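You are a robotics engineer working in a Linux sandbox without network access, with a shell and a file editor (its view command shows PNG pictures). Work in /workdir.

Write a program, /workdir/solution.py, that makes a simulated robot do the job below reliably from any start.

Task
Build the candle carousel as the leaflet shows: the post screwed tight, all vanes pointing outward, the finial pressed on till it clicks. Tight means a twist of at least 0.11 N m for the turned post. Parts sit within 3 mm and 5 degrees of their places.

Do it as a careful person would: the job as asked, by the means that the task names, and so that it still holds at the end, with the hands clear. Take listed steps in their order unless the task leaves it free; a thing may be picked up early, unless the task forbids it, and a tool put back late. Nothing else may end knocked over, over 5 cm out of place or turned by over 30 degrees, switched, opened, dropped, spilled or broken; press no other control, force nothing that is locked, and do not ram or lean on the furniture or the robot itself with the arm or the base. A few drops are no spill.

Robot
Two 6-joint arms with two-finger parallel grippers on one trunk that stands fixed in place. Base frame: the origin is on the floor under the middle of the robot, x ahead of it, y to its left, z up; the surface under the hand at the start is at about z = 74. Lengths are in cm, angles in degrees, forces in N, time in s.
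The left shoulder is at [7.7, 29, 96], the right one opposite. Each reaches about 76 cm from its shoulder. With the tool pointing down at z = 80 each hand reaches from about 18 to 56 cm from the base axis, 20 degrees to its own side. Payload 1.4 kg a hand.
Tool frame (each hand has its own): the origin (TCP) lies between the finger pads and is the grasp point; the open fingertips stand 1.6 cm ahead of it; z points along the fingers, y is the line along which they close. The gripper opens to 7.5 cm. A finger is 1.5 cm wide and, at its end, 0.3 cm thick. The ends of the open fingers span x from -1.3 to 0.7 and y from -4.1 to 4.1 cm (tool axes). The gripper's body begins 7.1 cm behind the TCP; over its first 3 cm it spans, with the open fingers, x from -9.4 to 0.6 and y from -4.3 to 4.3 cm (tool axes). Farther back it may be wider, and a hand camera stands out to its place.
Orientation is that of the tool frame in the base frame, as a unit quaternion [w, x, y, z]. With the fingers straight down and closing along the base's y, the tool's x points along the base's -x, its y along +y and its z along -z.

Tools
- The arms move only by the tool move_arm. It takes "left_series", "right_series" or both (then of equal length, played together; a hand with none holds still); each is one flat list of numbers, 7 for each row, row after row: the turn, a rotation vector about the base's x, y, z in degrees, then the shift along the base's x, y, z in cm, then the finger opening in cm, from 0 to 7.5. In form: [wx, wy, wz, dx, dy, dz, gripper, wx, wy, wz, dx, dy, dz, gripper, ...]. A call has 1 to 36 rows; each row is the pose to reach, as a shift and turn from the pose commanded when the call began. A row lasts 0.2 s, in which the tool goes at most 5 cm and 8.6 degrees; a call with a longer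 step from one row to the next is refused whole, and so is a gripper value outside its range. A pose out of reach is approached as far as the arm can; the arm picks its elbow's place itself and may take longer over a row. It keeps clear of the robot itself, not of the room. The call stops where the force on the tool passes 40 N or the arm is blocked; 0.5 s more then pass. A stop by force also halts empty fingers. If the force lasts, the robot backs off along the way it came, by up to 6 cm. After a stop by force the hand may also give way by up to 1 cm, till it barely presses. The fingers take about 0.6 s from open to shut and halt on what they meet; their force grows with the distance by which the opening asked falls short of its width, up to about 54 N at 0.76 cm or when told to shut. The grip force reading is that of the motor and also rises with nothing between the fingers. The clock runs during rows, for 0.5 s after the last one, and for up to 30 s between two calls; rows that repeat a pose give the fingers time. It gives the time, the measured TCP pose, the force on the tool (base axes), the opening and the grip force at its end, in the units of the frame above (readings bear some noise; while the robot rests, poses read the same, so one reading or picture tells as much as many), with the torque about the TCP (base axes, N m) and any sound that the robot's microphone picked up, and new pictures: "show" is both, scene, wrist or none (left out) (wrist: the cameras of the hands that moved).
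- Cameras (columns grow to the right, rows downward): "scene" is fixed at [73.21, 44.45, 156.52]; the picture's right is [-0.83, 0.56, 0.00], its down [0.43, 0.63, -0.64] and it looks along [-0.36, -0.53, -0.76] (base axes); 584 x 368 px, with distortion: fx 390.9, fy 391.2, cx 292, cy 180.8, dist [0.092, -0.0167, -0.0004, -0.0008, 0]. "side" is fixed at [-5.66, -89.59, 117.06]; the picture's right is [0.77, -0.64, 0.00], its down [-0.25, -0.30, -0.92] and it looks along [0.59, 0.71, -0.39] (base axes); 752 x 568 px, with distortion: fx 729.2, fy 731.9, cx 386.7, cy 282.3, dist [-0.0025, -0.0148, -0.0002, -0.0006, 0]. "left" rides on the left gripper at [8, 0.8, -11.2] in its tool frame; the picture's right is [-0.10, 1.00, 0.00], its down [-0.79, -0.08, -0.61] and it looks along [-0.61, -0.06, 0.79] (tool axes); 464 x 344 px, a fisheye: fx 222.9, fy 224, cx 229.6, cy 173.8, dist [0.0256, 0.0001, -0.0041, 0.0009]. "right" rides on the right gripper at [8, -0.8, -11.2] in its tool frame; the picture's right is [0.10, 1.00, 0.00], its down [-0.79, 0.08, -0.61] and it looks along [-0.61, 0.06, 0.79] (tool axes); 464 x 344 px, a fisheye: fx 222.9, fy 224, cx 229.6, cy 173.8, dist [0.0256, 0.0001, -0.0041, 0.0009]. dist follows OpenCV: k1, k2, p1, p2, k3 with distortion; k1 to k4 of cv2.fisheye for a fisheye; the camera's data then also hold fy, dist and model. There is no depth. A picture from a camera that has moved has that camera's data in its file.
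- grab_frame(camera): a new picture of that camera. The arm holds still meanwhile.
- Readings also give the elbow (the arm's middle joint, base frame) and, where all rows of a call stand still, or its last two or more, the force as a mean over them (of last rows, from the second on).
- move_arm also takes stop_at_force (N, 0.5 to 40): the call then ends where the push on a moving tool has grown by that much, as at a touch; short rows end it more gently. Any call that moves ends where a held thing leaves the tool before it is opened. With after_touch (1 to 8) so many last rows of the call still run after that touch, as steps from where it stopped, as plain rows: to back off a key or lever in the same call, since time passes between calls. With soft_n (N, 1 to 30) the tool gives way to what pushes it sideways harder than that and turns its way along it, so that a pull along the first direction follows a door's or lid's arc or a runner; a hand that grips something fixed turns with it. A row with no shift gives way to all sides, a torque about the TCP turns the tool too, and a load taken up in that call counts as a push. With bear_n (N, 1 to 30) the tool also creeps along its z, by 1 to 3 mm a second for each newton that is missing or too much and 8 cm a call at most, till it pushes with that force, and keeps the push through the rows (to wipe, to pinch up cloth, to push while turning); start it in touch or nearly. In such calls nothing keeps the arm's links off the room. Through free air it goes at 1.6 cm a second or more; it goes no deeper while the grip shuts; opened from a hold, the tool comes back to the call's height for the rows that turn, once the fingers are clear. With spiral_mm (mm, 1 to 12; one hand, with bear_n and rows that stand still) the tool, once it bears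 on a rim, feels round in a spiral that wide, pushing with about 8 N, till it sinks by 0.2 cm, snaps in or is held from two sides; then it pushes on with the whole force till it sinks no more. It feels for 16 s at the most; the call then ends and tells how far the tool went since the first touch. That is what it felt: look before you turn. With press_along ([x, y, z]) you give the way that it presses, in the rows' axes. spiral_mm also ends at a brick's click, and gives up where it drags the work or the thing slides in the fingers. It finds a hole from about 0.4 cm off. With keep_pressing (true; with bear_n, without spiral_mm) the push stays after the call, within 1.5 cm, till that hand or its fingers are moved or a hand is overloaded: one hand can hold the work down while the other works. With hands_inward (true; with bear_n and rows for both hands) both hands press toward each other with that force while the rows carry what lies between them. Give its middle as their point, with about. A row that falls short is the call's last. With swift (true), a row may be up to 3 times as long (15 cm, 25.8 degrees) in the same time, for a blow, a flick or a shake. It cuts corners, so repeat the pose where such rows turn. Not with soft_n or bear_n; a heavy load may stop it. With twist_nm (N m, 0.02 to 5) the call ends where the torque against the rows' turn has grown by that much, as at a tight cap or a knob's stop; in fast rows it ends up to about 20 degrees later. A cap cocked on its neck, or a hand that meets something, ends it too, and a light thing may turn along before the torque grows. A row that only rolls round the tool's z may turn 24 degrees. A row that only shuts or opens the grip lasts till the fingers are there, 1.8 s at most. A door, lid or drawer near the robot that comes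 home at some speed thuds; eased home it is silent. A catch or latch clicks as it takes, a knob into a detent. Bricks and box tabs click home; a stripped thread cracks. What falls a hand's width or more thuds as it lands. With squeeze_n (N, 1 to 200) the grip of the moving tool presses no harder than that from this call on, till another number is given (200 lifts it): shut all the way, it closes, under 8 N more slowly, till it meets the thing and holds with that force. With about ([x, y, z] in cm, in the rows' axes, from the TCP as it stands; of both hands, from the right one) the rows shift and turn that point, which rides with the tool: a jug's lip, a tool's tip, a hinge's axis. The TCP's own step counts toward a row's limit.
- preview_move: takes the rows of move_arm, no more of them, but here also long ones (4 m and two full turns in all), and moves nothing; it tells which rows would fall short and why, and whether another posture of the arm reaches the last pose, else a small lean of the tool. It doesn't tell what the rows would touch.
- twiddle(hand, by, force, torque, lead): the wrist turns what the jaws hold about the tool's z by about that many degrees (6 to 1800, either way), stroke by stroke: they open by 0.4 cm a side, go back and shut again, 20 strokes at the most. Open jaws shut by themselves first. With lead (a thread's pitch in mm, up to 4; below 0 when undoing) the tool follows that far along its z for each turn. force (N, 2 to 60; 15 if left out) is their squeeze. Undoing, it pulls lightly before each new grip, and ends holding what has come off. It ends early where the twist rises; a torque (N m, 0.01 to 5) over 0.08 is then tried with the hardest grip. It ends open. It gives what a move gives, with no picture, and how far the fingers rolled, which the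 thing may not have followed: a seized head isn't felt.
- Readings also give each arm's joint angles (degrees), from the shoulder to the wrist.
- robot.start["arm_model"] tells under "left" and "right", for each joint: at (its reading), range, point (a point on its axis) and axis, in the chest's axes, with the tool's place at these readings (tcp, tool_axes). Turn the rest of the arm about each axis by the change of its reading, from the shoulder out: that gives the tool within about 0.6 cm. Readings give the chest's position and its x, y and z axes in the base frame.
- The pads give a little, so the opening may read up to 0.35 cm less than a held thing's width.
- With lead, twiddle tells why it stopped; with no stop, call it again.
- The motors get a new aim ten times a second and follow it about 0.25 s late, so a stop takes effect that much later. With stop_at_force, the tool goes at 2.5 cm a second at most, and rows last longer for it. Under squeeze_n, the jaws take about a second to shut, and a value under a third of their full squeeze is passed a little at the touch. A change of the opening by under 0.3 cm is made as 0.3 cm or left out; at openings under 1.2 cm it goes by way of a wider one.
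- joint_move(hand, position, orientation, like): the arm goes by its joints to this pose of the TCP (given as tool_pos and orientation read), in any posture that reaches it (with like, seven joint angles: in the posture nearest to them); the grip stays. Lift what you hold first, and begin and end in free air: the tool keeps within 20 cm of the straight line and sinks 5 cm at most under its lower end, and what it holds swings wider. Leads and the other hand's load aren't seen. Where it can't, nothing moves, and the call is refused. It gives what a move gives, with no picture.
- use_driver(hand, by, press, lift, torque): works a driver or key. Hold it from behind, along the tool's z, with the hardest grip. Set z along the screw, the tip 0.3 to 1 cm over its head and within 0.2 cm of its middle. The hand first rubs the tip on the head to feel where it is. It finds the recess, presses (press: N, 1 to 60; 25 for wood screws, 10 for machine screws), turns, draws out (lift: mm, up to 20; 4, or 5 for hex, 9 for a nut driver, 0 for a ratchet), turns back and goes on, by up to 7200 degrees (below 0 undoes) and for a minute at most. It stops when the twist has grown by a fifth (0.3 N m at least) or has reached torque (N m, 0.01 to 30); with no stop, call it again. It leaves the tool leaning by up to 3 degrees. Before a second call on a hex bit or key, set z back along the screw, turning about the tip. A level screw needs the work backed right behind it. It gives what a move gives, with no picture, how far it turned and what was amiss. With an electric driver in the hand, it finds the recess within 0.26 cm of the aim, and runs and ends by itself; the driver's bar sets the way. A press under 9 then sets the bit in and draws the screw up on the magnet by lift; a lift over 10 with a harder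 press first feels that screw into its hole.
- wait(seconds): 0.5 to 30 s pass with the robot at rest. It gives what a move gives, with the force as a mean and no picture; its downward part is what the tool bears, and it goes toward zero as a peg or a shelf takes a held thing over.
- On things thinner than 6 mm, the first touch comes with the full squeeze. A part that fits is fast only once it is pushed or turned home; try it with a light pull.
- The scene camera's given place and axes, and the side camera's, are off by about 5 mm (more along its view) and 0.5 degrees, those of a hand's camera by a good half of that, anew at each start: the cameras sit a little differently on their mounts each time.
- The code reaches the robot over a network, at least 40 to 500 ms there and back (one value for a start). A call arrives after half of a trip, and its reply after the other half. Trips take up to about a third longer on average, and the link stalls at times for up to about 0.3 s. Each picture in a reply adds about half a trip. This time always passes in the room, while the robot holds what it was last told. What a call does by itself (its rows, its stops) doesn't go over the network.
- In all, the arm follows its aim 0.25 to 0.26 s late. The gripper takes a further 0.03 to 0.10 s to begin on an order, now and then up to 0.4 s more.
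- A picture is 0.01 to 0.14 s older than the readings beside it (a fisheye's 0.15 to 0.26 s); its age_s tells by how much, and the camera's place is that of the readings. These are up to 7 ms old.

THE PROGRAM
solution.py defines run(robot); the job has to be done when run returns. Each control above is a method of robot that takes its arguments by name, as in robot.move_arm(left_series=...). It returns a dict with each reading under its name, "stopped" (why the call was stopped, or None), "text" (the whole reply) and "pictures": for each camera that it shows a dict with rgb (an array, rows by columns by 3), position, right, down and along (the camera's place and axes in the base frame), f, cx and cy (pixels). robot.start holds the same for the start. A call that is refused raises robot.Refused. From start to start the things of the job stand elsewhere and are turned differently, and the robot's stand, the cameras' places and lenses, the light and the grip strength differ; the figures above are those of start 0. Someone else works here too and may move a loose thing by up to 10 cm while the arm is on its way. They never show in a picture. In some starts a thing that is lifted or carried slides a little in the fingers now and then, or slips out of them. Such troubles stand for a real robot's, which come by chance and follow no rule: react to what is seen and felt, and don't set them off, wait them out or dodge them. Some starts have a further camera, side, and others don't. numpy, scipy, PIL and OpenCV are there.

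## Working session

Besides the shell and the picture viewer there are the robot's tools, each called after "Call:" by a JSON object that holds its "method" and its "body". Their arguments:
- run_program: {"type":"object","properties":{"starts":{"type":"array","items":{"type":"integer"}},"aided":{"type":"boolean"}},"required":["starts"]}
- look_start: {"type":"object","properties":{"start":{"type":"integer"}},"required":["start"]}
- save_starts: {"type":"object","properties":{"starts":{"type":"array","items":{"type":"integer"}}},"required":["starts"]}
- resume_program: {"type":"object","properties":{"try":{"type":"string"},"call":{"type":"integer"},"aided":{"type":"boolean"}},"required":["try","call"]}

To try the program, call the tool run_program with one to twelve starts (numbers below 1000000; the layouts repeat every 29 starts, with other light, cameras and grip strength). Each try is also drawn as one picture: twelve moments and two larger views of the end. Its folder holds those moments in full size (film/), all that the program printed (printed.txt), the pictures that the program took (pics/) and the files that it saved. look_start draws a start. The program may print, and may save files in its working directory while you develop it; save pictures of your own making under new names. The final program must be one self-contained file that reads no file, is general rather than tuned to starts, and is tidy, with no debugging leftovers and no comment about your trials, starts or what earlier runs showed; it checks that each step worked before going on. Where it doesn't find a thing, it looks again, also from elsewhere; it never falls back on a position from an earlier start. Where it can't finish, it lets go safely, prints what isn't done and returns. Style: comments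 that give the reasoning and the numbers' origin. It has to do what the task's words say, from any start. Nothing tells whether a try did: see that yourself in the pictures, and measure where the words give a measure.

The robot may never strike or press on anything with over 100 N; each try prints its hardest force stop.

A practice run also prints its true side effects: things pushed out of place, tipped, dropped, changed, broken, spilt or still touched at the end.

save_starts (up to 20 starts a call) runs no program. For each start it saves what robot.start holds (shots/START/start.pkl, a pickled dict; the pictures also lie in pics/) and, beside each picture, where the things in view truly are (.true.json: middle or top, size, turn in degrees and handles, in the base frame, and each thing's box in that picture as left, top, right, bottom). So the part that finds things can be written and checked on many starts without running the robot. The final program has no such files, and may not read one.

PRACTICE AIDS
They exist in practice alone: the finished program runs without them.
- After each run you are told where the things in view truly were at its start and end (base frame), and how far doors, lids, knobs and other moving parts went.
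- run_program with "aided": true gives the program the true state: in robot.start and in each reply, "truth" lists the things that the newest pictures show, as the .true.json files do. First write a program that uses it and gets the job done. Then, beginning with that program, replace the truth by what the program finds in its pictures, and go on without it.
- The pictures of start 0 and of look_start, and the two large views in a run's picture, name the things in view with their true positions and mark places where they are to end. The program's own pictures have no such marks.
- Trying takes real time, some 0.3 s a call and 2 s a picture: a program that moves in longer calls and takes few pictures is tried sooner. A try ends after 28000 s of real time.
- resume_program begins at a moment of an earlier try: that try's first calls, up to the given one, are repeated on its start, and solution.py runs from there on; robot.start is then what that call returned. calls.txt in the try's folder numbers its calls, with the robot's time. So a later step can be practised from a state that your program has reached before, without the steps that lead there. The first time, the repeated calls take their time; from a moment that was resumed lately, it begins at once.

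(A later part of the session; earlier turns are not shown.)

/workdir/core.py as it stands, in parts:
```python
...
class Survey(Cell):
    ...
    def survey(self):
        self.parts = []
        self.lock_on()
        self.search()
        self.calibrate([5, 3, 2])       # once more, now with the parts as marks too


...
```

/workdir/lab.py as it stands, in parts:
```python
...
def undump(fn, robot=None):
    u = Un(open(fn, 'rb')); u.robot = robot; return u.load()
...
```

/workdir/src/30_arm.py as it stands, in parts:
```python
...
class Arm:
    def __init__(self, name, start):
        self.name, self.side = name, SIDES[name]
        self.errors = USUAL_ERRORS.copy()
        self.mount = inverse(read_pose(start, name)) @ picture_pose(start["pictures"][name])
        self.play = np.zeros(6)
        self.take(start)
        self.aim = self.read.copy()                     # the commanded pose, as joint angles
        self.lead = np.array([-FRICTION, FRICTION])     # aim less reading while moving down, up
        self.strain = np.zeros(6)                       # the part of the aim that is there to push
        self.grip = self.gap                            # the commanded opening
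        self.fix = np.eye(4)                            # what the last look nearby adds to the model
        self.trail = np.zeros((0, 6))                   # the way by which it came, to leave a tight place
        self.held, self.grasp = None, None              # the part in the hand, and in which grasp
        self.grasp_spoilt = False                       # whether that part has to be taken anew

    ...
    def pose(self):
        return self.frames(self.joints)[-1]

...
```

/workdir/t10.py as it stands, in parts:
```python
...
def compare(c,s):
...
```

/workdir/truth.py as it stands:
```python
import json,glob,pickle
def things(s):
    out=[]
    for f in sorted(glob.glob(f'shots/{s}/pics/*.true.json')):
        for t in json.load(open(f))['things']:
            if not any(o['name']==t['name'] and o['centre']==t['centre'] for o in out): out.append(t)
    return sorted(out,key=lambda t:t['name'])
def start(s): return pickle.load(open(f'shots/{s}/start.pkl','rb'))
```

Call:
{"method": "run_program", "body": {"starts": [2,6,7,9,10,11,12,13,14,15,16,17], "aided": true}}

```text
start 2: the program ran to its end; ended at 136 s after 47 calls; force stops 0; side effects: none; picture: runs/032_start2/film.png
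truly, at the start (base frame, cm): round carousel base middle [49.4, -2.4, 75.5], turned -71.0 degrees; brass candle socket middle [52.7, 31.7, 75.6], turned 67.0 degrees; small red taper middle [45.4, 33.8, 78.0], turned -90.0 degrees; brass candle socket middle [50.7, 23.1, 75.6], turned 43.0 degrees; small red taper middle [45.4, 26.6, 78.0], turned -90.0 degrees; brass candle socket middle [28.6, 35.1, 75.6], turned 101.0 degrees; small red taper middle [45.4, 19.4, 78.0], turned -90.0 degrees; brass candle socket middle [32.8, 4.4, 75.6], turned 163.0 degrees; small red taper middle [45.4, 12.2, 78.0], turned -90.0 degrees; vane hub middle [57.2, -29.8, 76.4], turned 168.0 degrees; wooden vane middle [44.3, -23.2, 75.3], turned 35.0 degrees; wooden vane middle [29.8, -21.8, 75.3], turned 58.0 degrees; wooden vane middle [28.8, -10.2, 75.3], turned 149.0 degrees; wooden vane middle [46.4, -45.6, 75.3], turned 8.0 degrees; wooden vane middle [44.0, -36.9, 75.3], turned -153.0 degrees; wooden vane middle [62.4, -47.6, 75.3], turned -140.0 degrees
truly, at the end (base frame, cm): round carousel base middle [49.4, -2.4, 75.5], turned -71.0 degrees; brass candle socket middle [52.7, 31.7, 75.6], turned 67.0 degrees; small red taper middle [45.4, 33.8, 78.0], turned -90.0 degrees; brass candle socket middle [50.7, 23.1, 75.6], turned 43.0 degrees; small red taper middle [45.4, 26.6, 78.0], turned -90.0 degrees; brass candle socket middle [28.6, 35.1, 75.6], turned 101.0 degrees; small red taper middle [45.4, 19.4, 78.0], turned -90.0 degrees; brass candle socket middle [32.8, 4.4, 75.6], turned 163.0 degrees; small red taper middle [45.4, 12.2, 78.0], turned -90.0 degrees; vane hub middle [57.2, -29.8, 76.4], turned 168.0 degrees; wooden vane middle [44.3, -23.2, 75.3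], turned 35.0 degrees; wooden vane middle [29.8, -21.8, 75.3], turned 58.0 degrees; wooden vane middle [28.8, -10.2, 75.3], turned 149.0 degrees; wooden vane middle [46.4, -45.6, 75.3], turned 8.0 degrees; wooden vane middle [44.0, -36.9, 75.3], turned -153.0 degrees; wooden vane middle [62.4, -47.6, 75.3], turned -140.0 degrees
17 ['vane']

start 6: the program ran to its end; ended at 118 s after 46 calls; force stops 0; side effects: none; picture: runs/032_start6/film.png
truly, at the start (base frame, cm): round carousel base middle [55.4, -6.2, 75.5], turned 171.0 degrees; brass candle socket middle [36.5, 33.2, 75.6], turned -140.0 degrees; small red taper middle [50.4, 28.8, 78.0], turned -90.0 degrees; brass candle socket middle [33.7, 21.1, 75.6], turned -49.0 degrees; small red taper middle [50.4, 21.6, 78.0], turned -90.0 degrees; brass candle socket middle [35.9, 13.6, 75.6], turned 141.0 degrees; small red taper middle [50.4, 14.4, 78.0], turned -90.0 degrees; brass candle socket middle [34.7, 5.4, 75.6], turned -84.0 degrees; small red taper middle [50.4, 7.2, 78.0], turned -90.0 degrees; vane hub middle [60.7, -27.8, 76.4], turned 2.0 degrees; wooden vane middle [35.3, -22.5, 75.3], turned -166.0 degrees; wooden vane middle [48.8, -27.0, 75.3], turned 130.0 degrees; wooden vane middle [34.1, -41.8, 75.3], turned -119.0 degrees; wooden vane middle [35.7, -5.7, 75.3], turned 58.0 degrees; wooden vane middle [38.9, -58.4, 75.3], turned 115.0 degrees; wooden vane middle [50.0, -45.7, 75.3], turned 64.0 degrees
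truly, at the end (base frame, cm): round carousel base middle [55.4, -6.2, 75.5], turned 171.0 degrees; brass candle socket middle [36.5, 33.2, 75.6], turned -140.0 degrees; small red taper middle [50.4, 28.8, 78.0], turned -90.0 degrees; brass candle socket middle [33.7, 21.1, 75.6], turned -49.0 degrees; small red taper middle [50.4, 21.6, 78.0], turned -90.0 degrees; brass candle socket middle [35.9, 13.6, 75.6], turned 141.0 degrees; small red taper middle [50.4, 14.4, 78.0], turned -90.0 degrees; brass candle socket middle [34.7, 5.4, 75.6], turned -84.0 degrees; small red taper middle [50.4, 7.2, 78.0], turned -90.0 degrees; vane hub middle [60.7, -27.8, 76.4], turned 2.0 degrees; wooden vane middle [35.3, -22.5, 75.3], turned -166.0 degrees; wooden vane middle [48.8, -27.0, 75.3], turned 130.0 degrees; wooden vane middle [34.1, -41.8, 75.3], turned -119.0 degrees; wooden vane middle [35.7, -5.7, 75.3], turned 58.0 degrees; wooden vane middle [38.9, -58.4, 75.3], turned 115.0 degrees; wooden vane middle [50.0, -45.7, 75.3], turned 64.0 degrees
17 ['vane']

start 7: the program ran to its end; ended at 141 s after 46 calls; force stops 0; side effects: none; picture: runs/032_start7/film.png
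truly, at the start (base frame, cm): round carousel base middle [50.3, -11.6, 75.5], turned -93.0 degrees; brass candle socket middle [45.8, 41.4, 75.6], turned -12.0 degrees; small red taper middle [45.4, 28.8, 78.0], turned -90.0 degrees; brass candle socket middle [29.6, 16.9, 75.6], turned -45.0 degrees; small red taper middle [45.4, 21.6, 78.0], turned -90.0 degrees; brass candle socket middle [53.6, 28.7, 75.6], turned -42.0 degrees; small red taper middle [45.4, 14.4, 78.0], turned -90.0 degrees; brass candle socket middle [41.4, 2.6, 75.6], turned 55.0 degrees; small red taper middle [45.4, 7.2, 78.0], turned -90.0 degrees; vane hub middle [57.5, -34.7, 76.4], turned -60.0 degrees; wooden vane middle [32.9, 6.2, 75.3], turned 72.0 degrees; wooden vane middle [46.6, -31.7, 75.3], turned -82.0 degrees; wooden vane middle [29.2, -39.0, 75.3], turned -91.0 degrees; wooden vane middle [32.3, -18.1, 75.3], turned -118.0 degrees; wooden vane middle [47.0, -65.0, 75.3], turned -56.0 degrees; wooden vane middle [47.7, -55.9, 75.3], turned -170.0 degrees
truly, at the end (base frame, cm): round carousel base middle [50.3, -11.6, 75.5], turned -93.0 degrees; brass candle socket middle [45.8, 41.4, 75.6], turned -12.0 degrees; small red taper middle [45.4, 28.8, 78.0], turned -90.0 degrees; brass candle socket middle [29.6, 16.9, 75.6], turned -45.0 degrees; small red taper middle [45.4, 21.6, 78.0], turned -90.0 degrees; brass candle socket middle [53.6, 28.7, 75.6], turned -42.0 degrees; small red taper middle [45.4, 14.4, 78.0], turned -90.0 degrees; brass candle socket middle [41.4, 2.6, 75.6], turned 55.0 degrees; small red taper middle [45.4, 7.2, 78.0], turned -90.0 degrees; vane hub middle [57.5, -34.7, 76.4], turned -60.0 degrees; wooden vane middle [32.9, 6.2, 75.3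], turned 72.0 degrees; wooden vane middle [46.6, -31.7, 75.3], turned -82.0 degrees; wooden vane middle [29.2, -39.0, 75.3], turned -91.0 degrees; wooden vane middle [32.3, -18.1, 75.3], turned -118.0 degrees; wooden vane middle [47.0, -65.0, 75.3], turned -56.0 degrees; wooden vane middle [47.7, -55.9, 75.3], turned -170.0 degrees
17 ['finial']

start 9: the program ran to its end; ended at 123 s after 47 calls; force stops 0; side effects: none; picture: runs/032_start9/film.png
truly, at the start (base frame, cm): round carousel base middle [47.5, 4.3, 75.5], turned -93.0 degrees; brass candle socket middle [57.4, 43.0, 75.6], turned 86.0 degrees; small red taper middle [45.4, 43.8, 78.0], turned -90.0 degrees; brass candle socket middle [29.6, 34.9, 75.6], turned 135.0 degrees; small red taper middle [45.4, 36.6, 78.0], turned -90.0 degrees; brass candle socket middle [65.2, 34.3, 75.6], turned -15.0 degrees; small red taper middle [45.4, 29.4, 78.0], turned -90.0 degrees; brass candle socket middle [51.4, 18.9, 75.6], turned -71.0 degrees; small red taper middle [45.4, 22.2, 78.0], turned -90.0 degrees; vane hub middle [48.6, -28.1, 76.4], turned 0.0 degrees; wooden vane middle [29.9, -10.2, 75.3], turned 70.0 degrees; wooden vane middle [29.0, 0.7, 75.3], turned 142.0 degrees; wooden vane middle [51.7, -11.2, 75.3], turned 171.0 degrees; wooden vane middle [30.7, -22.5, 75.3], turned -97.0 degrees; wooden vane middle [40.7, -48.9, 75.3], turned 159.0 degrees; wooden vane middle [40.2, -37.5, 76.4], turned 0.0 degrees
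truly, at the end (base frame, cm): round carousel base middle [47.5, 4.3, 75.5], turned -93.0 degrees; brass candle socket middle [57.4, 43.0, 75.6], turned 86.0 degrees; small red taper middle [45.4, 43.8, 78.0], turned -90.0 degrees; brass candle socket middle [29.6, 34.9, 75.6], turned 135.0 degrees; small red taper middle [45.4, 36.6, 78.0], turned -90.0 degrees; brass candle socket middle [65.2, 34.3, 75.6], turned -15.0 degrees; small red taper middle [45.4, 29.4, 78.0], turned -90.0 degrees; brass candle socket middle [51.4, 18.9, 75.6], turned -71.0 degrees; small red taper middle [45.4, 22.2, 78.0], turned -90.0 degrees; vane hub middle [48.6, -28.1, 76.4], turned 0.0 degrees; wooden vane middle [29.9, -10.2, 75.3], turned 70.0 degrees; wooden vane middle [29.0, 0.7, 75.3], turned 142.0 degrees; wooden vane middle [51.7, -11.2, 75.3], turned 171.0 degrees; wooden vane middle [30.7, -22.5, 75.3], turned -97.0 degrees; wooden vane middle [40.7, -48.9, 75.3], turned 159.0 degrees; wooden vane middle [40.2, -37.5, 76.4], turned 0.0 degrees
18 []

start 10: the program ran to its end; ended at 134 s after 47 calls; force stops 0; side effects: none; picture: runs/032_start10/film.png
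truly, at the start (base frame, cm): round carousel base middle [49.4, -2.6, 75.5], turned -107.0 degrees; brass candle socket middle [65.5, 31.9, 75.6], turned 43.0 degrees; small red taper middle [55.4, 33.8, 78.0], turned -90.0 degrees; brass candle socket middle [41.9, 42.8, 75.6], turned -115.0 degrees; small red taper middle [55.4, 26.6, 78.0], turned -90.0 degrees; brass candle socket middle [66.2, 20.8, 75.6], turned -111.0 degrees; small red taper middle [55.4, 19.4, 78.0], turned -90.0 degrees; brass candle socket middle [49.9, 13.7, 75.8], turned -145.0 degrees; small red taper middle [55.4, 12.2, 78.0], turned -90.0 degrees; vane hub middle [64.4, -53.8, 76.4], turned 176.0 degrees; wooden vane middle [40.8, -49.8, 75.3], turned -86.0 degrees; wooden vane middle [37.6, -24.3, 75.3], turned 73.0 degrees; wooden vane middle [57.4, -26.7, 75.3], turned -84.0 degrees; wooden vane middle [50.2, -37.1, 76.4], turned 0.0 degrees; wooden vane middle [62.7, -28.7, 75.3], turned 101.0 degrees; wooden vane middle [50.8, -58.1, 75.3], turned -151.0 degrees
truly, at the end (base frame, cm): round carousel base middle [49.4, -2.6, 75.5], turned -107.0 degrees; brass candle socket middle [65.5, 31.9, 75.6], turned 43.0 degrees; small red taper middle [55.4, 33.8, 78.0], turned -90.0 degrees; brass candle socket middle [41.9, 42.8, 75.6], turned -115.0 degrees; small red taper middle [55.4, 26.6, 78.0], turned -90.0 degrees; brass candle socket middle [66.2, 20.8, 75.6], turned -111.0 degrees; small red taper middle [55.4, 19.4, 78.0], turned -90.0 degrees; brass candle socket middle [49.9, 13.7, 75.8], turned -145.0 degrees; small red taper middle [55.4, 12.2, 78.0], turned -90.0 degrees; vane hub middle [64.4, -53.8, 76.4], turned 176.0 degrees; wooden vane middle [40.8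, -49.8, 75.3], turned -86.0 degrees; wooden vane middle [37.6, -24.3, 75.3], turned 73.0 degrees; wooden vane middle [57.4, -26.7, 75.3], turned -84.0 degrees; wooden vane middle [50.2, -37.1, 76.4], turned 0.0 degrees; wooden vane middle [62.7, -28.7, 75.3], turned 101.0 degrees; wooden vane middle [50.8, -58.1, 75.3], turned -151.0 degrees
17 ['socket']

start 11: the program ran to its end; ended at 120 s after 46 calls; force stops 0; side effects: none; picture: runs/032_start11/film.png
truly, at the start (base frame, cm): round carousel base middle [56.9, -7.6, 75.5], turned -88.0 degrees; brass candle socket middle [60.9, 19.4, 75.6], turned -9.0 degrees; small red taper middle [50.4, 28.8, 78.0], turned -90.0 degrees; brass candle socket middle [59.8, 7.9, 75.6], turned -139.0 degrees; small red taper middle [50.4, 21.6, 78.0], turned -90.0 degrees; brass candle socket middle [38.4, -4.0, 75.6], turned 149.0 degrees; small red taper middle [50.4, 14.4, 78.0], turned -90.0 degrees; brass candle socket middle [37.7, 2.7, 75.6], turned -73.0 degrees; small red taper middle [50.4, 7.2, 78.0], turned -90.0 degrees; vane hub middle [61.1, -29.1, 76.4], turned -84.0 degrees; wooden vane middle [58.7, -40.2, 75.3], turned -43.0 degrees; wooden vane middle [45.6, -50.0, 74.8], turned 73.0 degrees; wooden vane middle [37.6, -25.4, 75.3], turned -121.0 degrees; wooden vane middle [34.4, -54.1, 75.3], turned -168.0 degrees; wooden vane middle [52.3, -64.6, 75.3], turned -176.0 degrees; wooden vane middle [70.6, -54.3, 75.3], turned -100.0 degrees
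truly, at the end (base frame, cm): round carousel base middle [56.9, -7.6, 75.5], turned -88.0 degrees; brass candle socket middle [60.9, 19.4, 75.6], turned -9.0 degrees; small red taper middle [50.4, 28.8, 78.0], turned -90.0 degrees; brass candle socket middle [59.8, 7.9, 75.6], turned -139.0 degrees; small red taper middle [50.4, 21.6, 78.0], turned -90.0 degrees; brass candle socket middle [38.4, -4.0, 75.6], turned 149.0 degrees; small red taper middle [50.4, 14.4, 78.0], turned -90.0 degrees; brass candle socket middle [37.7, 2.7, 75.6], turned -73.0 degrees; small red taper middle [50.4, 7.2, 78.0], turned -90.0 degrees; vane hub middle [61.1, -29.1, 76.4], turned -84.0 degrees; wooden vane middle [58.7, -40.2, 75.3], turned -43.0 degrees; wooden vane middle [45.6, -50.0, 74.8], turned 73.0 degrees; wooden vane middle [37.6, -25.4, 75.3], turned -121.0 degrees; wooden vane middle [34.4, -54.1, 75.3], turned -168.0 degrees; wooden vane middle [52.3, -64.6, 75.3], turned -176.0 degrees; wooden vane middle [70.6, -54.3, 75.3], turned -100.0 degrees
16 ['post', 'finial']

start 12: the program ran to its end; ended at 0 s after 1 calls; force stops 0; side effects: none; picture: runs/032_start12/film.png
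truly, at the start (base frame, cm): round carousel base middle [59.1, -0.5, 75.5], turned -90.0 degrees; brass candle socket middle [63.9, 30.8, 75.6], turned -136.0 degrees; small red taper middle [55.4, 33.8, 78.0], turned -90.0 degrees; brass candle socket middle [63.0, 18.2, 75.6], turned 41.0 degrees; small red taper middle [55.4, 26.6, 78.0], turned -90.0 degrees; brass candle socket middle [38.6, 18.9, 75.6], turned -18.0 degrees; small red taper middle [55.4, 19.4, 78.0], turned -90.0 degrees; brass candle socket middle [49.8, 33.7, 75.8], turned 65.0 degrees; small red taper middle [55.4, 12.2, 78.0], turned -90.0 degrees; vane hub middle [62.9, -23.8, 76.4], turned -77.0 degrees; wooden vane middle [43.9, -14.0, 75.3], turned 12.0 degrees; wooden vane middle [41.0, -41.0, 75.3], turned -119.0 degrees; wooden vane middle [43.0, -27.4, 75.0], turned -98.0 degrees; wooden vane middle [49.3, -40.1, 75.2], turned 88.0 degrees; wooden vane middle [66.7, -43.6, 75.3], turned -17.0 degrees; wooden vane middle [47.7, -52.7, 75.3], turned 129.0 degrees
truly, at the end (base frame, cm): round carousel base middle [59.1, -0.5, 75.5], turned -90.0 degrees; brass candle socket middle [63.9, 30.8, 75.6], turned -136.0 degrees; small red taper middle [55.4, 33.8, 78.0], turned -90.0 degrees; brass candle socket middle [63.0, 18.2, 75.6], turned 41.0 degrees; small red taper middle [55.4, 26.6, 78.0], turned -90.0 degrees; brass candle socket middle [38.6, 18.9, 75.6], turned -18.0 degrees; small red taper middle [55.4, 19.4, 78.0], turned -90.0 degrees; brass candle socket middle [49.8, 33.7, 75.8], turned 65.0 degrees; small red taper middle [55.4, 12.2, 78.0], turned -90.0 degrees; vane hub middle [62.9, -23.8, 76.4], turned -77.0 degrees; wooden vane middle [43.9, -14.0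, 75.3], turned 12.0 degrees; wooden vane middle [41.0, -41.0, 75.3], turned -119.0 degrees; wooden vane middle [43.0, -27.4, 75.0], turned -98.0 degrees; wooden vane middle [49.3, -40.1, 75.2], turned 88.0 degrees; wooden vane middle [66.7, -43.6, 75.3], turned -17.0 degrees; wooden vane middle [47.7, -52.7, 75.3], turned 129.0 degrees
CRASH Refused('7.51 is not a number from 0 to 7.5')
0 ['base', 'hub', 'post', 'taper', 'socket', 'finial', 'vane']

start 13: the program ran to its end; ended at 134 s after 47 calls; force stops 0; side effects: none; picture: runs/032_start13/film.png
truly, at the start (base frame, cm): round carousel base middle [48.0, 0.9, 75.5], turned -25.0 degrees; brass candle socket middle [30.1, 34.4, 75.6], turned -126.0 degrees; small red taper middle [45.4, 38.8, 78.0], turned -90.0 degrees; brass candle socket middle [57.9, 42.3, 75.6], turned -18.0 degrees; small red taper middle [45.4, 31.6, 78.0], turned -90.0 degrees; brass candle socket middle [27.8, 8.6, 75.6], turned -38.0 degrees; small red taper middle [45.4, 24.4, 78.0], turned -90.0 degrees; brass candle socket middle [29.0, 18.9, 75.6], turned 13.0 degrees; small red taper middle [45.4, 17.2, 78.0], turned -90.0 degrees; vane hub middle [53.7, -19.3, 76.4], turned 83.0 degrees; wooden vane middle [56.0, -48.8, 75.3], turned -137.0 degrees; wooden vane middle [30.2, -18.5, 75.3], turned -109.0 degrees; wooden vane middle [40.2, -26.9, 76.4], turned 0.0 degrees; wooden vane middle [36.5, -46.8, 75.3], turned -180.0 degrees; wooden vane middle [42.5, -17.9, 75.3], turned 94.0 degrees; wooden vane middle [58.4, -33.3, 75.3], turned -56.0 degrees
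truly, at the end (base frame, cm): round carousel base middle [48.0, 0.9, 75.5], turned -25.0 degrees; brass candle socket middle [30.1, 34.4, 75.6], turned -126.0 degrees; small red taper middle [45.4, 38.8, 78.0], turned -90.0 degrees; brass candle socket middle [57.9, 42.3, 75.6], turned -18.0 degrees; small red taper middle [45.4, 31.6, 78.0], turned -90.0 degrees; brass candle socket middle [27.8, 8.6, 75.6], turned -38.0 degrees; small red taper middle [45.4, 24.4, 78.0], turned -90.0 degrees; brass candle socket middle [29.0, 18.9, 75.6], turned 13.0 degrees; small red taper middle [45.4, 17.2, 78.0], turned -90.0 degrees; vane hub middle [53.7, -19.3, 76.4], turned 83.0 degrees; wooden vane middle [56.0, -48.8, 75.3], turned -137.0 degrees; wooden vane middle [30.2, -18.5, 75.3], turned -109.0 degrees; wooden vane middle [40.2, -26.9, 76.4], turned 0.0 degrees; wooden vane middle [36.5, -46.8, 75.3], turned -180.0 degrees; wooden vane middle [42.5, -17.9, 75.3], turned 94.0 degrees; wooden vane middle [58.4, -33.3, 75.3], turned -56.0 degrees
14 ['vane']

start 14: the program ran to its end; ended at 0 s after 1 calls; force stops 0; side effects: none; picture: runs/032_start14/film.png
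truly, at the start (base frame, cm): round carousel base middle [61.1, 0.0, 75.5], turned -85.0 degrees; brass candle socket middle [40.9, 50.0, 75.6], turned 70.0 degrees; small red taper middle [55.4, 38.8, 78.0], turned -90.0 degrees; brass candle socket middle [64.3, 37.8, 75.6], turned -100.0 degrees; small red taper middle [55.4, 31.6, 78.0], turned -90.0 degrees; brass candle socket middle [76.7, 23.8, 75.6], turned -54.0 degrees; small red taper middle [55.4, 24.4, 78.0], turned -90.0 degrees; brass candle socket middle [40.4, 16.5, 75.6], turned -38.0 degrees; small red taper middle [55.4, 17.2, 78.0], turned -90.0 degrees; vane hub middle [67.1, -19.1, 76.4], turned -33.0 degrees; wooden vane middle [38.6, -8.9, 75.3], turned -109.0 degrees; wooden vane middle [63.9, -50.0, 75.3], turned -91.0 degrees; wooden vane middle [37.9, -28.7, 75.3], turned 101.0 degrees; wooden vane middle [41.1, -53.0, 75.3], turned -170.0 degrees; wooden vane middle [53.4, -48.0, 75.3], turned -27.0 degrees; wooden vane middle [58.9, -36.8, 75.3], turned 138.0 degrees
truly, at the end (base frame, cm): round carousel base middle [61.1, 0.0, 75.5], turned -85.0 degrees; brass candle socket middle [40.9, 50.0, 75.6], turned 70.0 degrees; small red taper middle [55.4, 38.8, 78.0], turned -90.0 degrees; brass candle socket middle [64.3, 37.8, 75.6], turned -100.0 degrees; small red taper middle [55.4, 31.6, 78.0], turned -90.0 degrees; brass candle socket middle [76.7, 23.8, 75.6], turned -54.0 degrees; small red taper middle [55.4, 24.4, 78.0], turned -90.0 degrees; brass candle socket middle [40.4, 16.5, 75.6], turned -38.0 degrees; small red taper middle [55.4, 17.2, 78.0], turned -90.0 degrees; vane hub middle [67.1, -19.1, 76.4], turned -33.0 degrees; wooden vane middle [38.6, -8.9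, 75.3], turned -109.0 degrees; wooden vane middle [63.9, -50.0, 75.3], turned -91.0 degrees; wooden vane middle [37.9, -28.7, 75.3], turned 101.0 degrees; wooden vane middle [41.1, -53.0, 75.3], turned -170.0 degrees; wooden vane middle [53.4, -48.0, 75.3], turned -27.0 degrees; wooden vane middle [58.9, -36.8, 75.3], turned 138.0 degrees
CRASH Refused('7.51 is not a number from 0 to 7.5')
0 ['base', 'hub', 'post', 'taper', 'socket', 'finial', 'vane']

start 15: the program ran to its end; ended at 117 s after 46 calls; force stops 0; side effects: none; picture: runs/032_start15/film.png
truly, at the start (base frame, cm): round carousel base middle [70.4, 2.0, 75.5], turned 115.0 degrees; brass candle socket middle [34.5, 11.1, 75.6], turned 60.0 degrees; small red taper middle [50.4, 28.8, 78.0], turned -90.0 degrees; brass candle socket middle [37.3, 17.7, 75.6], turned 167.0 degrees; small red taper middle [50.4, 21.6, 78.0], turned -90.0 degrees; brass candle socket middle [35.2, 31.1, 75.6], turned -149.0 degrees; small red taper middle [50.4, 14.4, 78.0], turned -90.0 degrees; brass candle socket middle [57.4, -14.5, 75.6], turned 84.0 degrees; small red taper middle [50.4, 7.2, 78.0], turned -90.0 degrees; vane hub middle [60.8, -39.4, 76.4], turned 8.0 degrees; wooden vane middle [38.9, -22.8, 75.3], turned -162.0 degrees; wooden vane middle [53.4, -27.7, 75.3], turned -155.0 degrees; wooden vane middle [40.1, -2.3, 75.3], turned -164.0 degrees; wooden vane middle [44.6, -47.4, 75.8], turned 117.0 degrees; wooden vane middle [33.6, -43.7, 75.3], turned 64.0 degrees; wooden vane middle [52.6, -63.4, 75.3], turned -70.0 degrees
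truly, at the end (base frame, cm): round carousel base middle [70.4, 2.0, 75.5], turned 115.0 degrees; brass candle socket middle [34.5, 11.1, 75.6], turned 60.0 degrees; small red taper middle [50.4, 28.8, 78.0], turned -90.0 degrees; brass candle socket middle [37.3, 17.7, 75.6], turned 167.0 degrees; small red taper middle [50.4, 21.6, 78.0], turned -90.0 degrees; brass candle socket middle [35.2, 31.1, 75.6], turned -149.0 degrees; small red taper middle [50.4, 14.4, 78.0], turned -90.0 degrees; brass candle socket middle [57.4, -14.5, 75.6], turned 84.0 degrees; small red taper middle [50.4, 7.2, 78.0], turned -90.0 degrees; vane hub middle [60.8, -39.4, 76.4], turned 8.0 degrees; wooden vane middle [38.9, -22.8, 75.3], turned -162.0 degrees; wooden vane middle [53.4, -27.7, 75.3], turned -155.0 degrees; wooden vane middle [40.1, -2.3, 75.3], turned -164.0 degrees; wooden vane middle [44.6, -47.4, 75.8], turned 117.0 degrees; wooden vane middle [33.6, -43.7, 75.3], turned 64.0 degrees; wooden vane middle [52.6, -63.4, 75.3], turned -70.0 degrees
14 ['hub', 'vane']

start 16: the program ran to its end; ended at 118 s after 46 calls; force stops 0; side effects: none; picture: runs/032_start16/film.png
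truly, at the start (base frame, cm): round carousel base middle [54.0, -5.7, 75.5], turned -90.0 degrees; brass candle socket middle [64.5, 13.7, 75.6], turned -5.0 degrees; small red taper middle [50.4, 33.8, 78.0], turned -90.0 degrees; brass candle socket middle [33.2, 29.4, 75.6], turned -10.0 degrees; small red taper middle [50.4, 26.6, 78.0], turned -90.0 degrees; brass candle socket middle [65.5, 39.7, 75.6], turned -31.0 degrees; small red taper middle [50.4, 19.4, 78.0], turned -90.0 degrees; brass candle socket middle [34.8, 9.8, 75.6], turned 138.0 degrees; small red taper middle [50.4, 12.2, 78.0], turned -90.0 degrees; vane hub middle [60.3, -21.4, 76.4], turned 89.0 degrees; wooden vane middle [61.5, -31.0, 75.3], turned -8.0 degrees; wooden vane middle [34.9, -3.9, 75.3], turned 88.0 degrees; wooden vane middle [34.4, -17.1, 75.3], turned 52.0 degrees; wooden vane middle [51.0, -43.9, 75.3], turned -163.0 degrees; wooden vane middle [63.5, -42.5, 75.3], turned -70.0 degrees; wooden vane middle [49.5, -54.6, 75.3], turned 43.0 degrees
truly, at the end (base frame, cm): round carousel base middle [54.0, -5.7, 75.5], turned -90.0 degrees; brass candle socket middle [64.5, 13.7, 75.6], turned -5.0 degrees; small red taper middle [50.4, 33.8, 78.0], turned -90.0 degrees; brass candle socket middle [33.2, 29.4, 75.6], turned -10.0 degrees; small red taper middle [50.4, 26.6, 78.0], turned -90.0 degrees; brass candle socket middle [65.5, 39.7, 75.6], turned -31.0 degrees; small red taper middle [50.4, 19.4, 78.0], turned -90.0 degrees; brass candle socket middle [34.8, 9.8, 75.6], turned 138.0 degrees; small red taper middle [50.4, 12.2, 78.0], turned -90.0 degrees; vane hub middle [60.3, -21.4, 76.4], turned 89.0 degrees; wooden vane middle [61.5, -31.0, 75.3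], turned -8.0 degrees; wooden vane middle [34.9, -3.9, 75.3], turned 88.0 degrees; wooden vane middle [34.4, -17.1, 75.3], turned 52.0 degrees; wooden vane middle [51.0, -43.9, 75.3], turned -163.0 degrees; wooden vane middle [63.5, -42.5, 75.3], turned -70.0 degrees; wooden vane middle [49.5, -54.6, 75.3], turned 43.0 degrees
16 ['vane']

start 17: the program ran to its end; ended at 0 s after 1 calls; force stops 0; side effects: none; picture: runs/032_start17/film.png
truly, at the start (base frame, cm): round carousel base middle [44.1, -18.6, 75.5], turned 9.0 degrees; brass candle socket middle [55.8, 0.0, 75.6], turned 166.0 degrees; small red taper middle [45.4, 23.8, 78.0], turned -90.0 degrees; brass candle socket middle [42.2, 32.8, 75.6], turned -23.0 degrees; small red taper middle [45.4, 16.6, 78.0], turned -90.0 degrees; brass candle socket middle [57.3, 12.5, 75.6], turned 75.0 degrees; small red taper middle [45.4, 9.4, 78.0], turned -90.0 degrees; brass candle socket middle [29.4, 17.6, 75.6], turned -154.0 degrees; small red taper middle [45.4, 2.2, 78.0], turned -90.0 degrees; vane hub middle [58.4, -59.2, 76.4], turned -80.0 degrees; wooden vane middle [33.6, -47.8, 75.3], turned -90.0 degrees; wooden vane middle [46.1, -37.5, 75.3], turned 79.0 degrees; wooden vane middle [29.9, -23.1, 75.3], turned -111.0 degrees; wooden vane middle [56.7, -38.6, 75.3], turned 176.0 degrees; wooden vane middle [32.2, -66.8, 75.3], turned -157.0 degrees; wooden vane middle [56.0, -70.3, 75.3], turned 179.0 degrees
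truly, at the end (base frame, cm): round carousel base middle [44.1, -18.6, 75.5], turned 9.0 degrees; brass candle socket middle [55.8, 0.0, 75.6], turned 166.0 degrees; small red taper middle [45.4, 23.8, 78.0], turned -90.0 degrees; brass candle socket middle [42.2, 32.8, 75.6], turned -23.0 degrees; small red taper middle [45.4, 16.6, 78.0], turned -90.0 degrees; brass candle socket middle [57.3, 12.5, 75.6], turned 75.0 degrees; small red taper middle [45.4, 9.4, 78.0], turned -90.0 degrees; brass candle socket middle [29.4, 17.6, 75.6], turned -154.0 degrees; small red taper middle [45.4, 2.2, 78.0], turned -90.0 degrees; vane hub middle [58.4, -59.2, 76.4], turned -80.0 degrees; wooden vane middle [33.6, -47.8, 75.3], turned -90.0 degrees; wooden vane middle [46.1, -37.5, 75.3], turned 79.0 degrees; wooden vane middle [29.9, -23.1, 75.3], turned -111.0 degrees; wooden vane middle [56.7, -38.6, 75.3], turned 176.0 degrees; wooden vane middle [32.2, -66.8, 75.3], turned -157.0 degrees; wooden vane middle [56.0, -70.3, 75.3], turned 179.0 degrees
CRASH Refused('7.51 is not a number from 0 to 7.5')
0 ['base', 'hub', 'post', 'taper', 'socket', 'finial', 'vane']
```

```bash
cd /workdir && sed -i 's/self.grip = self.gap                            # the commanded opening/self.grip = min(self.gap, 7.5)                  # the commanded opening/' src/30_arm.py && grep -n "self.grip" src/30_arm.py && cat > t54.py <<'EOF'
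from t10 import *
for s in map(int,sys.argv[1:]):
    c=undump(sorted(glob.glob(f'runs/*_start{s}/survey.pkl'))[-1])
    print(s,len(c.views),compare(c,s),[ (t.kind,np.round(t.middle).tolist(),np.round(t.pose[:3,2],1).tolist()) for t in c.parts if t.kind in('post','finial')])
EOF
OMP_NUM_THREADS=1 python t54.py 2 6 7 9 10 11 13 15 16; cat src/50_vision.py
```

```text
29:        self.grip = min(self.gap, 7.5)                  # the commanded opening
95:        rows = np.c_[numbers(T @ inverse(now))[:, :3], T[:, :3, 3] - now[:3, 3], np.full(len(T), self.grip)]
2 22 bas0.88 tap0.82 tap0.81 tap0.84 tap0.81 soc0.68 soc0.70 fin0.83t102 van0.75 van0.83 van0.78 van0.83 van0.72 hub0.64 soc0.64 soc0.62 pos0.59t89 MISSING wooden vane[62.4, -47.6, 75.3] [('finial', [30.0, -32.0, 75.0], [0.4, 0.9, -0.2]), ('post', [50.0, 13.0, 76.0], [-0.5, -0.9, 0.0])]
6 22 bas0.80 pos0.66t94 tap0.74 tap0.72 tap0.81 tap0.86 van0.73 soc0.65 van0.65 fin0.64t102 soc0.62 soc0.61 hub0.61 van0.61 van0.56 soc0.56 van0.55 MISSING wooden vane[38.9, -58.4, 75.3] [('post', [72.0, 17.0, 75.0], [-0.9, 0.3, -0.1]), ('finial', [60.0, -42.0, 75.0], [0.8, -0.6, -0.2])]
7 22 bas0.85 hub0.79 tap0.90 tap0.90 tap0.82 tap0.82 soc0.67 soc0.66 van0.75 van0.76 van0.72 van0.85 van0.75 soc0.68 soc0.64 pos0.64t95 van0.62 [('post', [65.0, 15.0, 75.0], [0.9, 0.5, -0.1])]
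9 22 bas0.84 hub0.77 pos0.70t95 tap0.89 tap0.84 tap0.79 tap0.85 soc0.70 soc0.73 soc0.70 fin0.69t99 van0.87 van0.71 van0.77 van0.83 van0.72 van0.70 soc0.65 [('post', [63.0, 22.0, 75.0], [0.8, -0.6, -0.1]), ('finial', [53.0, -18.0, 75.0], [0.2, 1.0, -0.1])]
10 22 bas0.91 hub0.83 pos0.70t95 tap0.83 tap0.78 tap0.82 tap0.85 soc0.68 soc0.66 fin0.81t100 van0.81 van0.89 van0.74 van0.64 van0.63 soc0.63 van0.62 MISSING brass candle socket[49.9, 13.7, 75.8] MISSING wooden vane[50.8, -58.1, 75.3] [('post', [71.0, 5.0, 75.0], [0.6, -0.8, -0.1]), ('finial', [39.0, -39.0, 75.0], [0.3, -0.9, -0.2])]
11 22 bas0.90 hub0.72 tap0.91 tap0.85 tap0.86 tap0.88 van0.74 van0.72 van0.78 soc0.69 van0.85 soc0.64 soc0.63 soc0.62 van0.56!d1.6t83/41 van0.53!d1.7t83/41 MISSING wooden vane[52.3, -64.6, 75.3] MISSING wooden vane[70.6, -54.3, 75.3] []
13 22 tap0.74 tap0.76 fin0.73t99 tap0.64 bas0.64 soc0.60 soc0.59 tap0.59 pos0.58t95 soc0.58 hub0.55 soc0.55 van0.52 van0.50 MISSING wooden vane[56.0, -48.8, 75.3] MISSING wooden vane[30.2, -18.5, 75.3] MISSING wooden vane[40.2, -26.9, 76.4] MISSING wooden vane[58.4, -33.3, 75.3] [('finial', [30.0, -6.0, 75.0], [-0.7, -0.7, -0.2]), ('post', [65.0, 19.0, 75.0], [-0.5, 0.9, -0.1])]
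15 22 bas0.70 tap0.85 tap0.73 tap0.71 tap0.79 soc0.68 van0.71 soc0.64 soc0.64 van0.60 pos0.59t95 fin0.58t100 van0.53 soc0.50 MISSING vane hub[60.8, -39.4, 76.4] MISSING wooden vane[53.4, -27.7, 75.3] MISSING wooden vane[44.6, -47.4, 75.8] MISSING wooden vane[52.6, -63.4, 75.3] [('post', [60.0, 26.0, 75.0], [0.6, 0.8, -0.1]), ('finial', [50.0, -17.0, 75.0], [0.4, -0.9, -0.2])]
16 22 bas0.82 tap0.87 tap0.90 tap0.83 tap0.86 soc0.71 van0.86 fin0.70t98 pos0.66t95 soc0.64 soc0.62 soc0.61 van0.55 van0.55 hub0.52 van0.49 MISSING wooden vane[61.5, -31.0, 75.3] MISSING wooden vane[63.5, -42.5, 75.3] [('finial', [35.0, -36.0, 75.0], [0.0, -1.0, -0.1]), ('post', [55.0, 6.0, 75.0], [1.0, 0.0, -0.1])]


# ---------------------------------------------------------------------------------------------
# Seeing: the shapes' edges are laid over the hand cameras' pictures and shifted till they fit.
# ---------------------------------------------------------------------------------------------

# How far a camera may be from where the calibrated arm puts it, in degrees and cm.
CAMERA_DOUBT = np.array([0.15, 0.15, 0.15, 0.08, 0.08, 0.08])


class View:
    """One picture of a hand camera, with the state of the robot when it was taken."""

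    def __init__(self, picture, arm, other_arm):
        self.image = cv2.GaussianBlur(np.ascontiguousarray(picture["rgb"][..., :3]), (0, 0), 0.6)
        self.focal = np.array([picture["f"], picture.get("fy", picture["f"])])
        self.centre, self.dist = np.array([picture["cx"], picture["cy"]]), np.array(picture["dist"], float)
        self.arm, self.read, self.play, self.gap = arm, arm.read.copy(), arm.play.copy(), arm.gap
        self.fix, self.slip = arm.fix, np.zeros(6)
        self.place()
        robot = Solids.join([arm.solids(camera=False), other_arm.solids(), TRUNK])
        self.robot = robot.at(inverse(arm.pose @ arm.camera))

    def place(self):
        self.model = self.fix @ self.arm.camera_for(self.read, self.play, self.arm.errors)
        self.pose = self.model @ motion(self.slip)

    def project(self, P):
        """Pixels for points in the camera's frame (OpenCV's fisheye model)."""
        r = np.hypot(P[..., 0], P[..., 1]) + 1e-9
        t = np.arctan2(r, P[..., 2])
        t2, k = np.minimum(t * t, 2.5), self.dist
        bend = t * (1 + t2 * (k[0] + t2 * (k[1] + t2 * (k[2] + t2 * k[3]))))
        return P[..., :2] * (bend / r)[..., None] * self.focal + self.centre

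    def framed(self, P, uv, margin=4):
        """Whether points lie in the picture and in the lens' sharp circle, 66 degrees round."""
        size = np.array(self.image.shape[1::-1])
        return ((uv > margin) & (uv < size - 1 - margin)).all(-1) & (P[..., 2] > (0.39 + margin / 300) * norm(P))

    def sample(self, uv):
        """Colours at pixels (rows, columns, 2)."""
        uv = uv.astype(np.float32)
        return cv2.remap(self.image, uv[..., 0], uv[..., 1], cv2.INTER_LINEAR,
                         borderMode=cv2.BORDER_REPLICATE).astype(np.float32)

    def colours(self, points):
        """The colours at points of the room, and whether each is in the picture, clear of the robot."""
        P = moved(inverse(self.pose), points)
        uv = self.project(P)
        seen = self.framed(P, uv)
        seen[seen] = ~self.robot.hide(P[seen], np.zeros(3))
        pixel = np.where(seen[:, None], uv + 0.5, 0).astype(int)
        return self.image[pixel[:, 1], pixel[:, 0]].astype(np.float32), seen

    def open_mat(self):
        """For each pixel, how many pixels off the nearest one is that doesn't show the mat."""
        mat = is_mat(self.image.astype(np.float32)).astype(np.uint8)
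        mat = cv2.morphologyEx(mat, cv2.MORPH_CLOSE, np.ones((2, 2), np.uint8))
        across, down = np.radians(grid(np.arange(-70, 71, 1.5), np.arange(-54, 55, 1.5)))
        off = np.hypot(across, down)
        rays = 150 * np.c_[np.sinc(off / np.pi) * across, np.sinc(off / np.pi) * down, np.cos(off)]
        for u, v in self.project(rays[self.robot.hide(rays, np.zeros(3))]):    # black plastic can look blue
            cv2.circle(mat, (int(u), int(v)), 9, 0, -1)
        return cv2.distanceTransform(mat, cv2.DIST_L2, 3)

    def outline(self, thing, scene):
        """The thing's visible edges: their points (camera frame), pixels, outward normals, and
        which of them lie on its outline."""
        shape, A = thing.shape, inverse(self.pose) @ thing.pose
        sight = unit(inverse(A)[:3, 3] - shape.points)
        a, b = (sight * shape.face).sum(1), (sight * shape.other_face).sum(1)
        outer = (a * b < 0) & (shape.sharp != RIM)
        k = np.flatnonzero(outer | ((shape.sharp == CREASE) & (a > 0.1) & (b > 0.1)) | ((shape.sharp == RIM) & (a > 0.3)))
        P = moved(A, shape.points[k] + 0.04 * sight[k])
        uv = self.project(P)
        keep = self.framed(P, uv)
        keep[keep] = ~self.robot.hide(P[keep], np.zeros(3))
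        keep[keep] = ~scene.hide(moved(self.pose, P[keep]), self.pose[:3, 3])
        k, P, uv = k[keep], P[keep], uv[keep]
        along = unit(self.project(P + 0.02 * shape.along[k] @ A[:3, :3].T) - uv)
        normal = np.c_[along[:, 1], -along[:, 0]]
        outward = self.project(P + 0.02 * unit(shape.face[k] + shape.other_face[k]) @ A[:3, :3].T) - uv
        return P, uv, normal * np.where((normal * outward).sum(1) < 0, -1, 1)[:, None], outer[k]

    def edges(self, uv, normal, outer, reach, red=False):
        """How far along each normal the picture's edge lies, and how clear it is (0 to 1).

        Beyond 3 pixels the nearest edge is often a wrong one, so the outline is first shifted as a
        whole to where it meets most."""
        steps = np.arange(-reach - 2, reach + 3)
        line = uv[:, None] + normal[:, None] * steps[:, None]
        aside = 0.8 * np.c_[normal[:, 1], -normal[:, 0]][:, None]
        a, b = self.sample(line + aside), self.sample(line - aside)
        colour = (a + b) / 2
        step = norm(colour[:, 2:] - colour[:, :-2])
        clear = np.maximum(step - norm(a - b)[:, 1:-1] - 3, 0)[:, 1:-1]
        clear = clear / (clear + 10) * ~(outer[:, None] & is_mat(colour[:, :-4]) & is_mat(colour[:, 1:-3]))
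        if red:     # nothing else is red, so a taper's outline can be told from all edges near it
            inside, outside = redness(colour[:, :-4]), redness(colour[:, 4:])
            clear = np.maximum(clear, 0.5) * np.clip((inside - np.maximum(outside, 0.2) - 0.04) / 0.08, 0, 1) * outer[:, None]
            step = np.maximum(redness(colour[:, :-2]) - redness(colour[:, 2:]), 0) * step
        steps, rows, expected = steps[2:-2], np.arange(len(uv)), np.zeros(len(uv))
        if reach > 3:
            moves = np.stack(grid(steps, steps), -1)
            moves = moves[norm(moves) <= reach]
            met = clear[rows, np.rint(moves @ normal.T).astype(int) + reach].mean(1)
            expected = normal @ moves[np.argmax(met * (1 - 0.25 * (norm(moves) / reach) ** 2))]
        peak = (step[:, 1:-1] >= step[:, :-2]) & (step[:, 1:-1] >= step[:, 2:])
        score = clear * peak * np.exp(-0.5 * ((steps - expected[:, None]) / min(2.0, reach / 2)) ** 2)
        k = score.argmax(1)
        before, at, after = step[rows, k], step[rows, k + 1], step[rows, k + 2]
        offset = steps[k] + np.clip(0.5 * (before - after) / np.minimum(before - 2 * at + after, -1e-6), -0.5, 0.5)
        agrees = 1 / (1 + ((offset - expected) / min(2.0, reach / 2.5)) ** 2) ** 2
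        return offset, (clear * peak)[rows, k], agrees

    def slopes(self, P, normal):
        """Pixels along the normals for each cm that the points move (camera frame)."""
        uv = self.project(P)
        return np.stack([((self.project(P + 1e-3 * e) - uv) * normal).sum(1) * 1e3 for e in np.eye(3)], 1)


def is_mat(rgb):
    """The bench's mat is blue and all the parts are warm; this holds in shade and under a colour cast."""
    return rgb[..., 2] - rgb[..., 0] > 0.06 * (rgb[..., 2] + rgb[..., 0] + 15)


def redness(rgb):
    """About 0.5 on a taper, and 0.2 at most on wood and brass."""
    return (rgb[..., 0] - rgb[..., 1]) / (rgb[..., 0] + rgb[..., 1] + 6)


def twist_slopes(F, points, slopes):
    """How the edges move for a small motion() in the frame F."""
    local = slopes @ F[:3, :3]
    return np.c_[np.radians(np.cross(moved(inverse(F), points), local)), local]


def support(views, thing, scene):
    """The share of a thing's visible edges that the pictures bear out, and how many there are."""
    found = total = 0
    for view in views:
        _, uv, normal, outer = view.outline(thing, scene)
        if len(uv):
            offset, clear, _ = view.edges(uv, normal, outer, 2, thing.kind == "taper")
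            weight = np.where(outer, 1.0, 0.4)      # a crease shows only in a favourable light
            found += (weight * np.minimum(clear * 2.5, 1) * np.exp(-0.5 * (offset / 0.9) ** 2)).sum()
            total += weight.sum()
    return found / max(total, 1e-9), total


def adjust(views, doubts, things, reaches, landmarks=(), beliefs=None, camera_doubt=CAMERA_DOUBT):
    """Fit the poses of the things in doubts, and the cameras' own, to the pictures' edges.

    doubts gives each such thing's six spreads; landmarks count as known; things may hide others.
    With beliefs, {arm: (mean, information)}, the arms' errors are fitted too; with no camera_doubt
    the cameras stay as they are. Each of the reaches is one round's search range in pixels."""
    free, arms = list(doubts), list(beliefs or ())
    first = 6 * (len(views) + len(free))
    holder = {view.arm.held: k for k, view in enumerate(views) if view.arm.held is not None}
    # A held thing moves in the tool's frame, a fitted one in its host's, any other in the room's.
    kept_as = {t: "in_hand" if t in holder else "seat" if t.host else "pose" for t in free}
    start = {t: getattr(t, kept_as[t]) if t.anchor is None else t.anchor for t in free}
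    pivot = {t: np.eye(4) if t in holder else shift(*moved(start[t], t.shape.middle[None])[0]) for t in free}
    state = np.reshape([numbers(inverse(pivot[t]) @ getattr(t, kept_as[t]) @ inverse(start[t]) @ pivot[t])
                        for t in free], (-1, 6))

    def place():
        for view in views:
            view.place()
        for t, x in zip(free, state):
            setattr(t, kept_as[t], pivot[t] @ motion(x) @ inverse(pivot[t]) @ start[t])
        for t, k in holder.items():
            t.pose = views[k].pose @ inverse(views[k].arm.camera) @ t.in_hand
        carry_along(things)

    place()
    for reach in reaches:
        H = np.zeros((first + 30 * len(arms),) * 2)
        g = np.zeros(len(H))
        scene = Solids.join(t.solids() for t in things)
        for k, view in enumerate(views):
            own = 6 * k + np.arange(6)
            if view.arm in arms:
                nudged = view.fix @ view.arm.camera_for(view.read, view.play, view.arm.errors + 1e-3 * np.eye(30))
                chain = numbers(inverse(view.model) @ nudged).T * 1e3
            outlines = {t: view.outline(t, scene) for t in free + list(landmarks)
                        if t.shape.size > 6 or angle(t.middle - view.pose[:3, 3], view.pose[:3, 2]) < 75}
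            for t, (P, uv, normal, outer) in outlines.items():
                if len(P) < 6:
                    continue
                offset, clear, agrees = view.edges(uv, normal, outer, reach, t.kind == "taper")
                # Half a pixel of noise; neighbours along an edge err alike, so many count as few.
                weight = clear * agrees * min(1, (80 if t.shape.size > 8 else 40) / len(P)) / 0.5 ** 2
                for rival in (r for r in outlines if (r in holder) != (t in holder) and len(outlines[r][0])):
                    # Where a held part's edge runs close by another, the two are easily mixed up.
                    close = (cdist(uv, outlines[rival][1]) < 4.5) & (np.abs(normal @ outlines[rival][2].T) > 0.8)
                    weight[close.any(1)] *= 0.05
                points, slopes = moved(view.pose, P), view.slopes(P, normal) @ view.pose[:3, :3].T
                blocks = [(own, -twist_slopes(view.pose, points, slopes))]
                if view.arm in arms:
                    blocks.append((first + 30 * arms.index(view.arm) + np.arange(30), blocks[0][1] @ chain))
                if t in holder:
                    blocks.append((6 * holder[t] + np.arange(6), twist_slopes(views[holder[t]].pose, points, slopes)))
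                for mover in (m for m in t.line() if m in doubts):
                    F = mover.pose @ inverse(getattr(mover, kept_as[mover])) @ pivot[mover]
                    blocks.append((6 * (len(views) + free.index(mover)) + np.arange(6), twist_slopes(F, points, slopes)))
                index, J = np.concatenate([b[0] for b in blocks]), np.hstack([b[1] for b in blocks])
                # Blur and light swell or shrink an outline by some 0.4 pixels, which says nothing of
                # the distance; so that share of the misfit is taken out.
                swell = weight * outer / np.sqrt(weight @ outer + 0.4 ** -2)
                np.add.at(H, np.ix_(index, index), J.T @ (J * weight[:, None]) - np.outer(swell @ J, swell @ J))
                np.add.at(g, index, J.T @ (weight * offset - swell * (swell @ offset)))
        now = np.concatenate([view.slip for view in views] + list(state))
        if camera_doubt is None:
            now[:6 * len(views)] = 0
        spreads = [np.full(6, 1e-5) if camera_doubt is None else camera_doubt] * len(views)
        firm = np.concatenate(spreads + [doubts[t] for t in free]) ** -2.0
        firm /= 1 + (now ** 2 * firm) / 16      # a belief that proves far off is given up by degrees
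        H[np.arange(first), np.arange(first)] += firm
        g[:first] -= firm * now
        for k, arm in enumerate(arms):
            part = slice(first + 30 * k, first + 30 * k + 30)
            H[part, part] += beliefs[arm][1]
            g[part] -= beliefs[arm][1] @ (arm.errors - beliefs[arm][0])
        step = np.linalg.solve(H, g)
        for k, view in enumerate(views):
            view.slip = view.slip + step[6 * k:6 * k + 6]
        state += step[6 * len(views):first].reshape(len(free), 6)
        for k, arm in enumerate(arms):
            arm.errors = arm.errors + step[first + 30 * k:first + 30 * k + 30]
        place()


def seat_from_fingers(views):
    """How the camera sits on its hand, from the outline of the dark fingers in its pictures.

    Returns a belief about the arm's errors, as a mean and an information matrix."""
    outer = [(0.63, 0.17, 1.51), (0.63, 0.67, -1.27), (0.63, 2.13, -4.8)]
    inner = [(-0.69, 0, 1.51), (-1.84, 0, 0.23), (-4.03, 0, -3.2)]
    lines = [(*pair, 10, (0, 1, 0)) for pair in zip(outer, outer[1:])] + [((0.56, 0.05, 1.51), (0.56, 0.2, 1.51), 3, UP)]
    lines += [(*pair, 9, (-1, 0, 0)) for pair in zip(inner, inner[1:])]
    model = np.array([(np.add(a, part * np.subtract(b, a)), unit(np.subtract(b, a)), out)
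                      for a, b, count, out in lines for part in (np.arange(count) + 0.5) / count])
    seat, prior = np.zeros(6), np.diag(ERROR_SPREAD[SEAT] ** -2.0)
    for reach in (18, 18, 18, 18, 8, 8, 8, 4, 4, 4):
        H, g = prior.copy(), -prior @ seat
        for view in views:
            edge = model + np.array([[0, view.gap / 2, 0], [0, 0, 0], [0, 0, 0]])
            edge = np.vstack([edge, edge * [1, -1, 1]])
            A = inverse(view.arm.mount @ motion(seat))
            P = moved(A, edge[:, 0])
            uv = view.project(P)
            along, out = (view.project(P + 0.02 * edge[:, k] @ A[:3, :3].T) - uv for k in (1, 2))
            normal = unit(np.c_[along[:, 1], -along[:, 0]])
            normal *= np.sign((normal * out).sum(1))[:, None]
            steps, rows = np.arange(-reach, reach + 1), np.arange(len(P))
            colour = view.sample(uv[:, None] + normal[:, None] * np.arange(-reach - 4, reach + 5)[:, None])
            light, tinted = colour.max(2), np.ptp(colour, axis=2) > 14
            rise = light[:, 2:] - light[:, :-2]
            fits = (rise[:, 3:-3] >= np.maximum(rise[:, 2:-4], rise[:, 4:-2])) & ~tinted[:, :-8] & tinted[:, 8:]
            score = (fits & (light[:, :-8] < 100)) * np.clip(rise[:, 3:-3], 0, 40) * np.exp(-(steps / reach) ** 2 * 1.5)
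            k = score.argmax(1)
            before, at, after = rise[rows, k + 2], rise[rows, k + 3], rise[rows, k + 4]
            offset = steps[k] + np.clip(0.5 * (before - after) / np.minimum(before - 2 * at + after, -1e-6), -0.5, 0.5)
            weight = (score.max(1) > 0) * np.clip((at - 8) / 15, 0, 1) / (1 + (offset * 3 / reach) ** 2) ** 2
            weight /= 0.3 ** 2 * len(views)
            J = -twist_slopes(np.eye(4), P, view.slopes(P, normal))
            H += J.T @ (J * weight[:, None])
            g += J.T @ (weight * offset)
        seat += np.linalg.solve(H, g)
    mean, information = USUAL_ERRORS.copy(), np.diag(ERROR_SPREAD ** -2.0)
    mean[SEAT], information[SEAT, SEAT] = seat, H
    return mean, information
```

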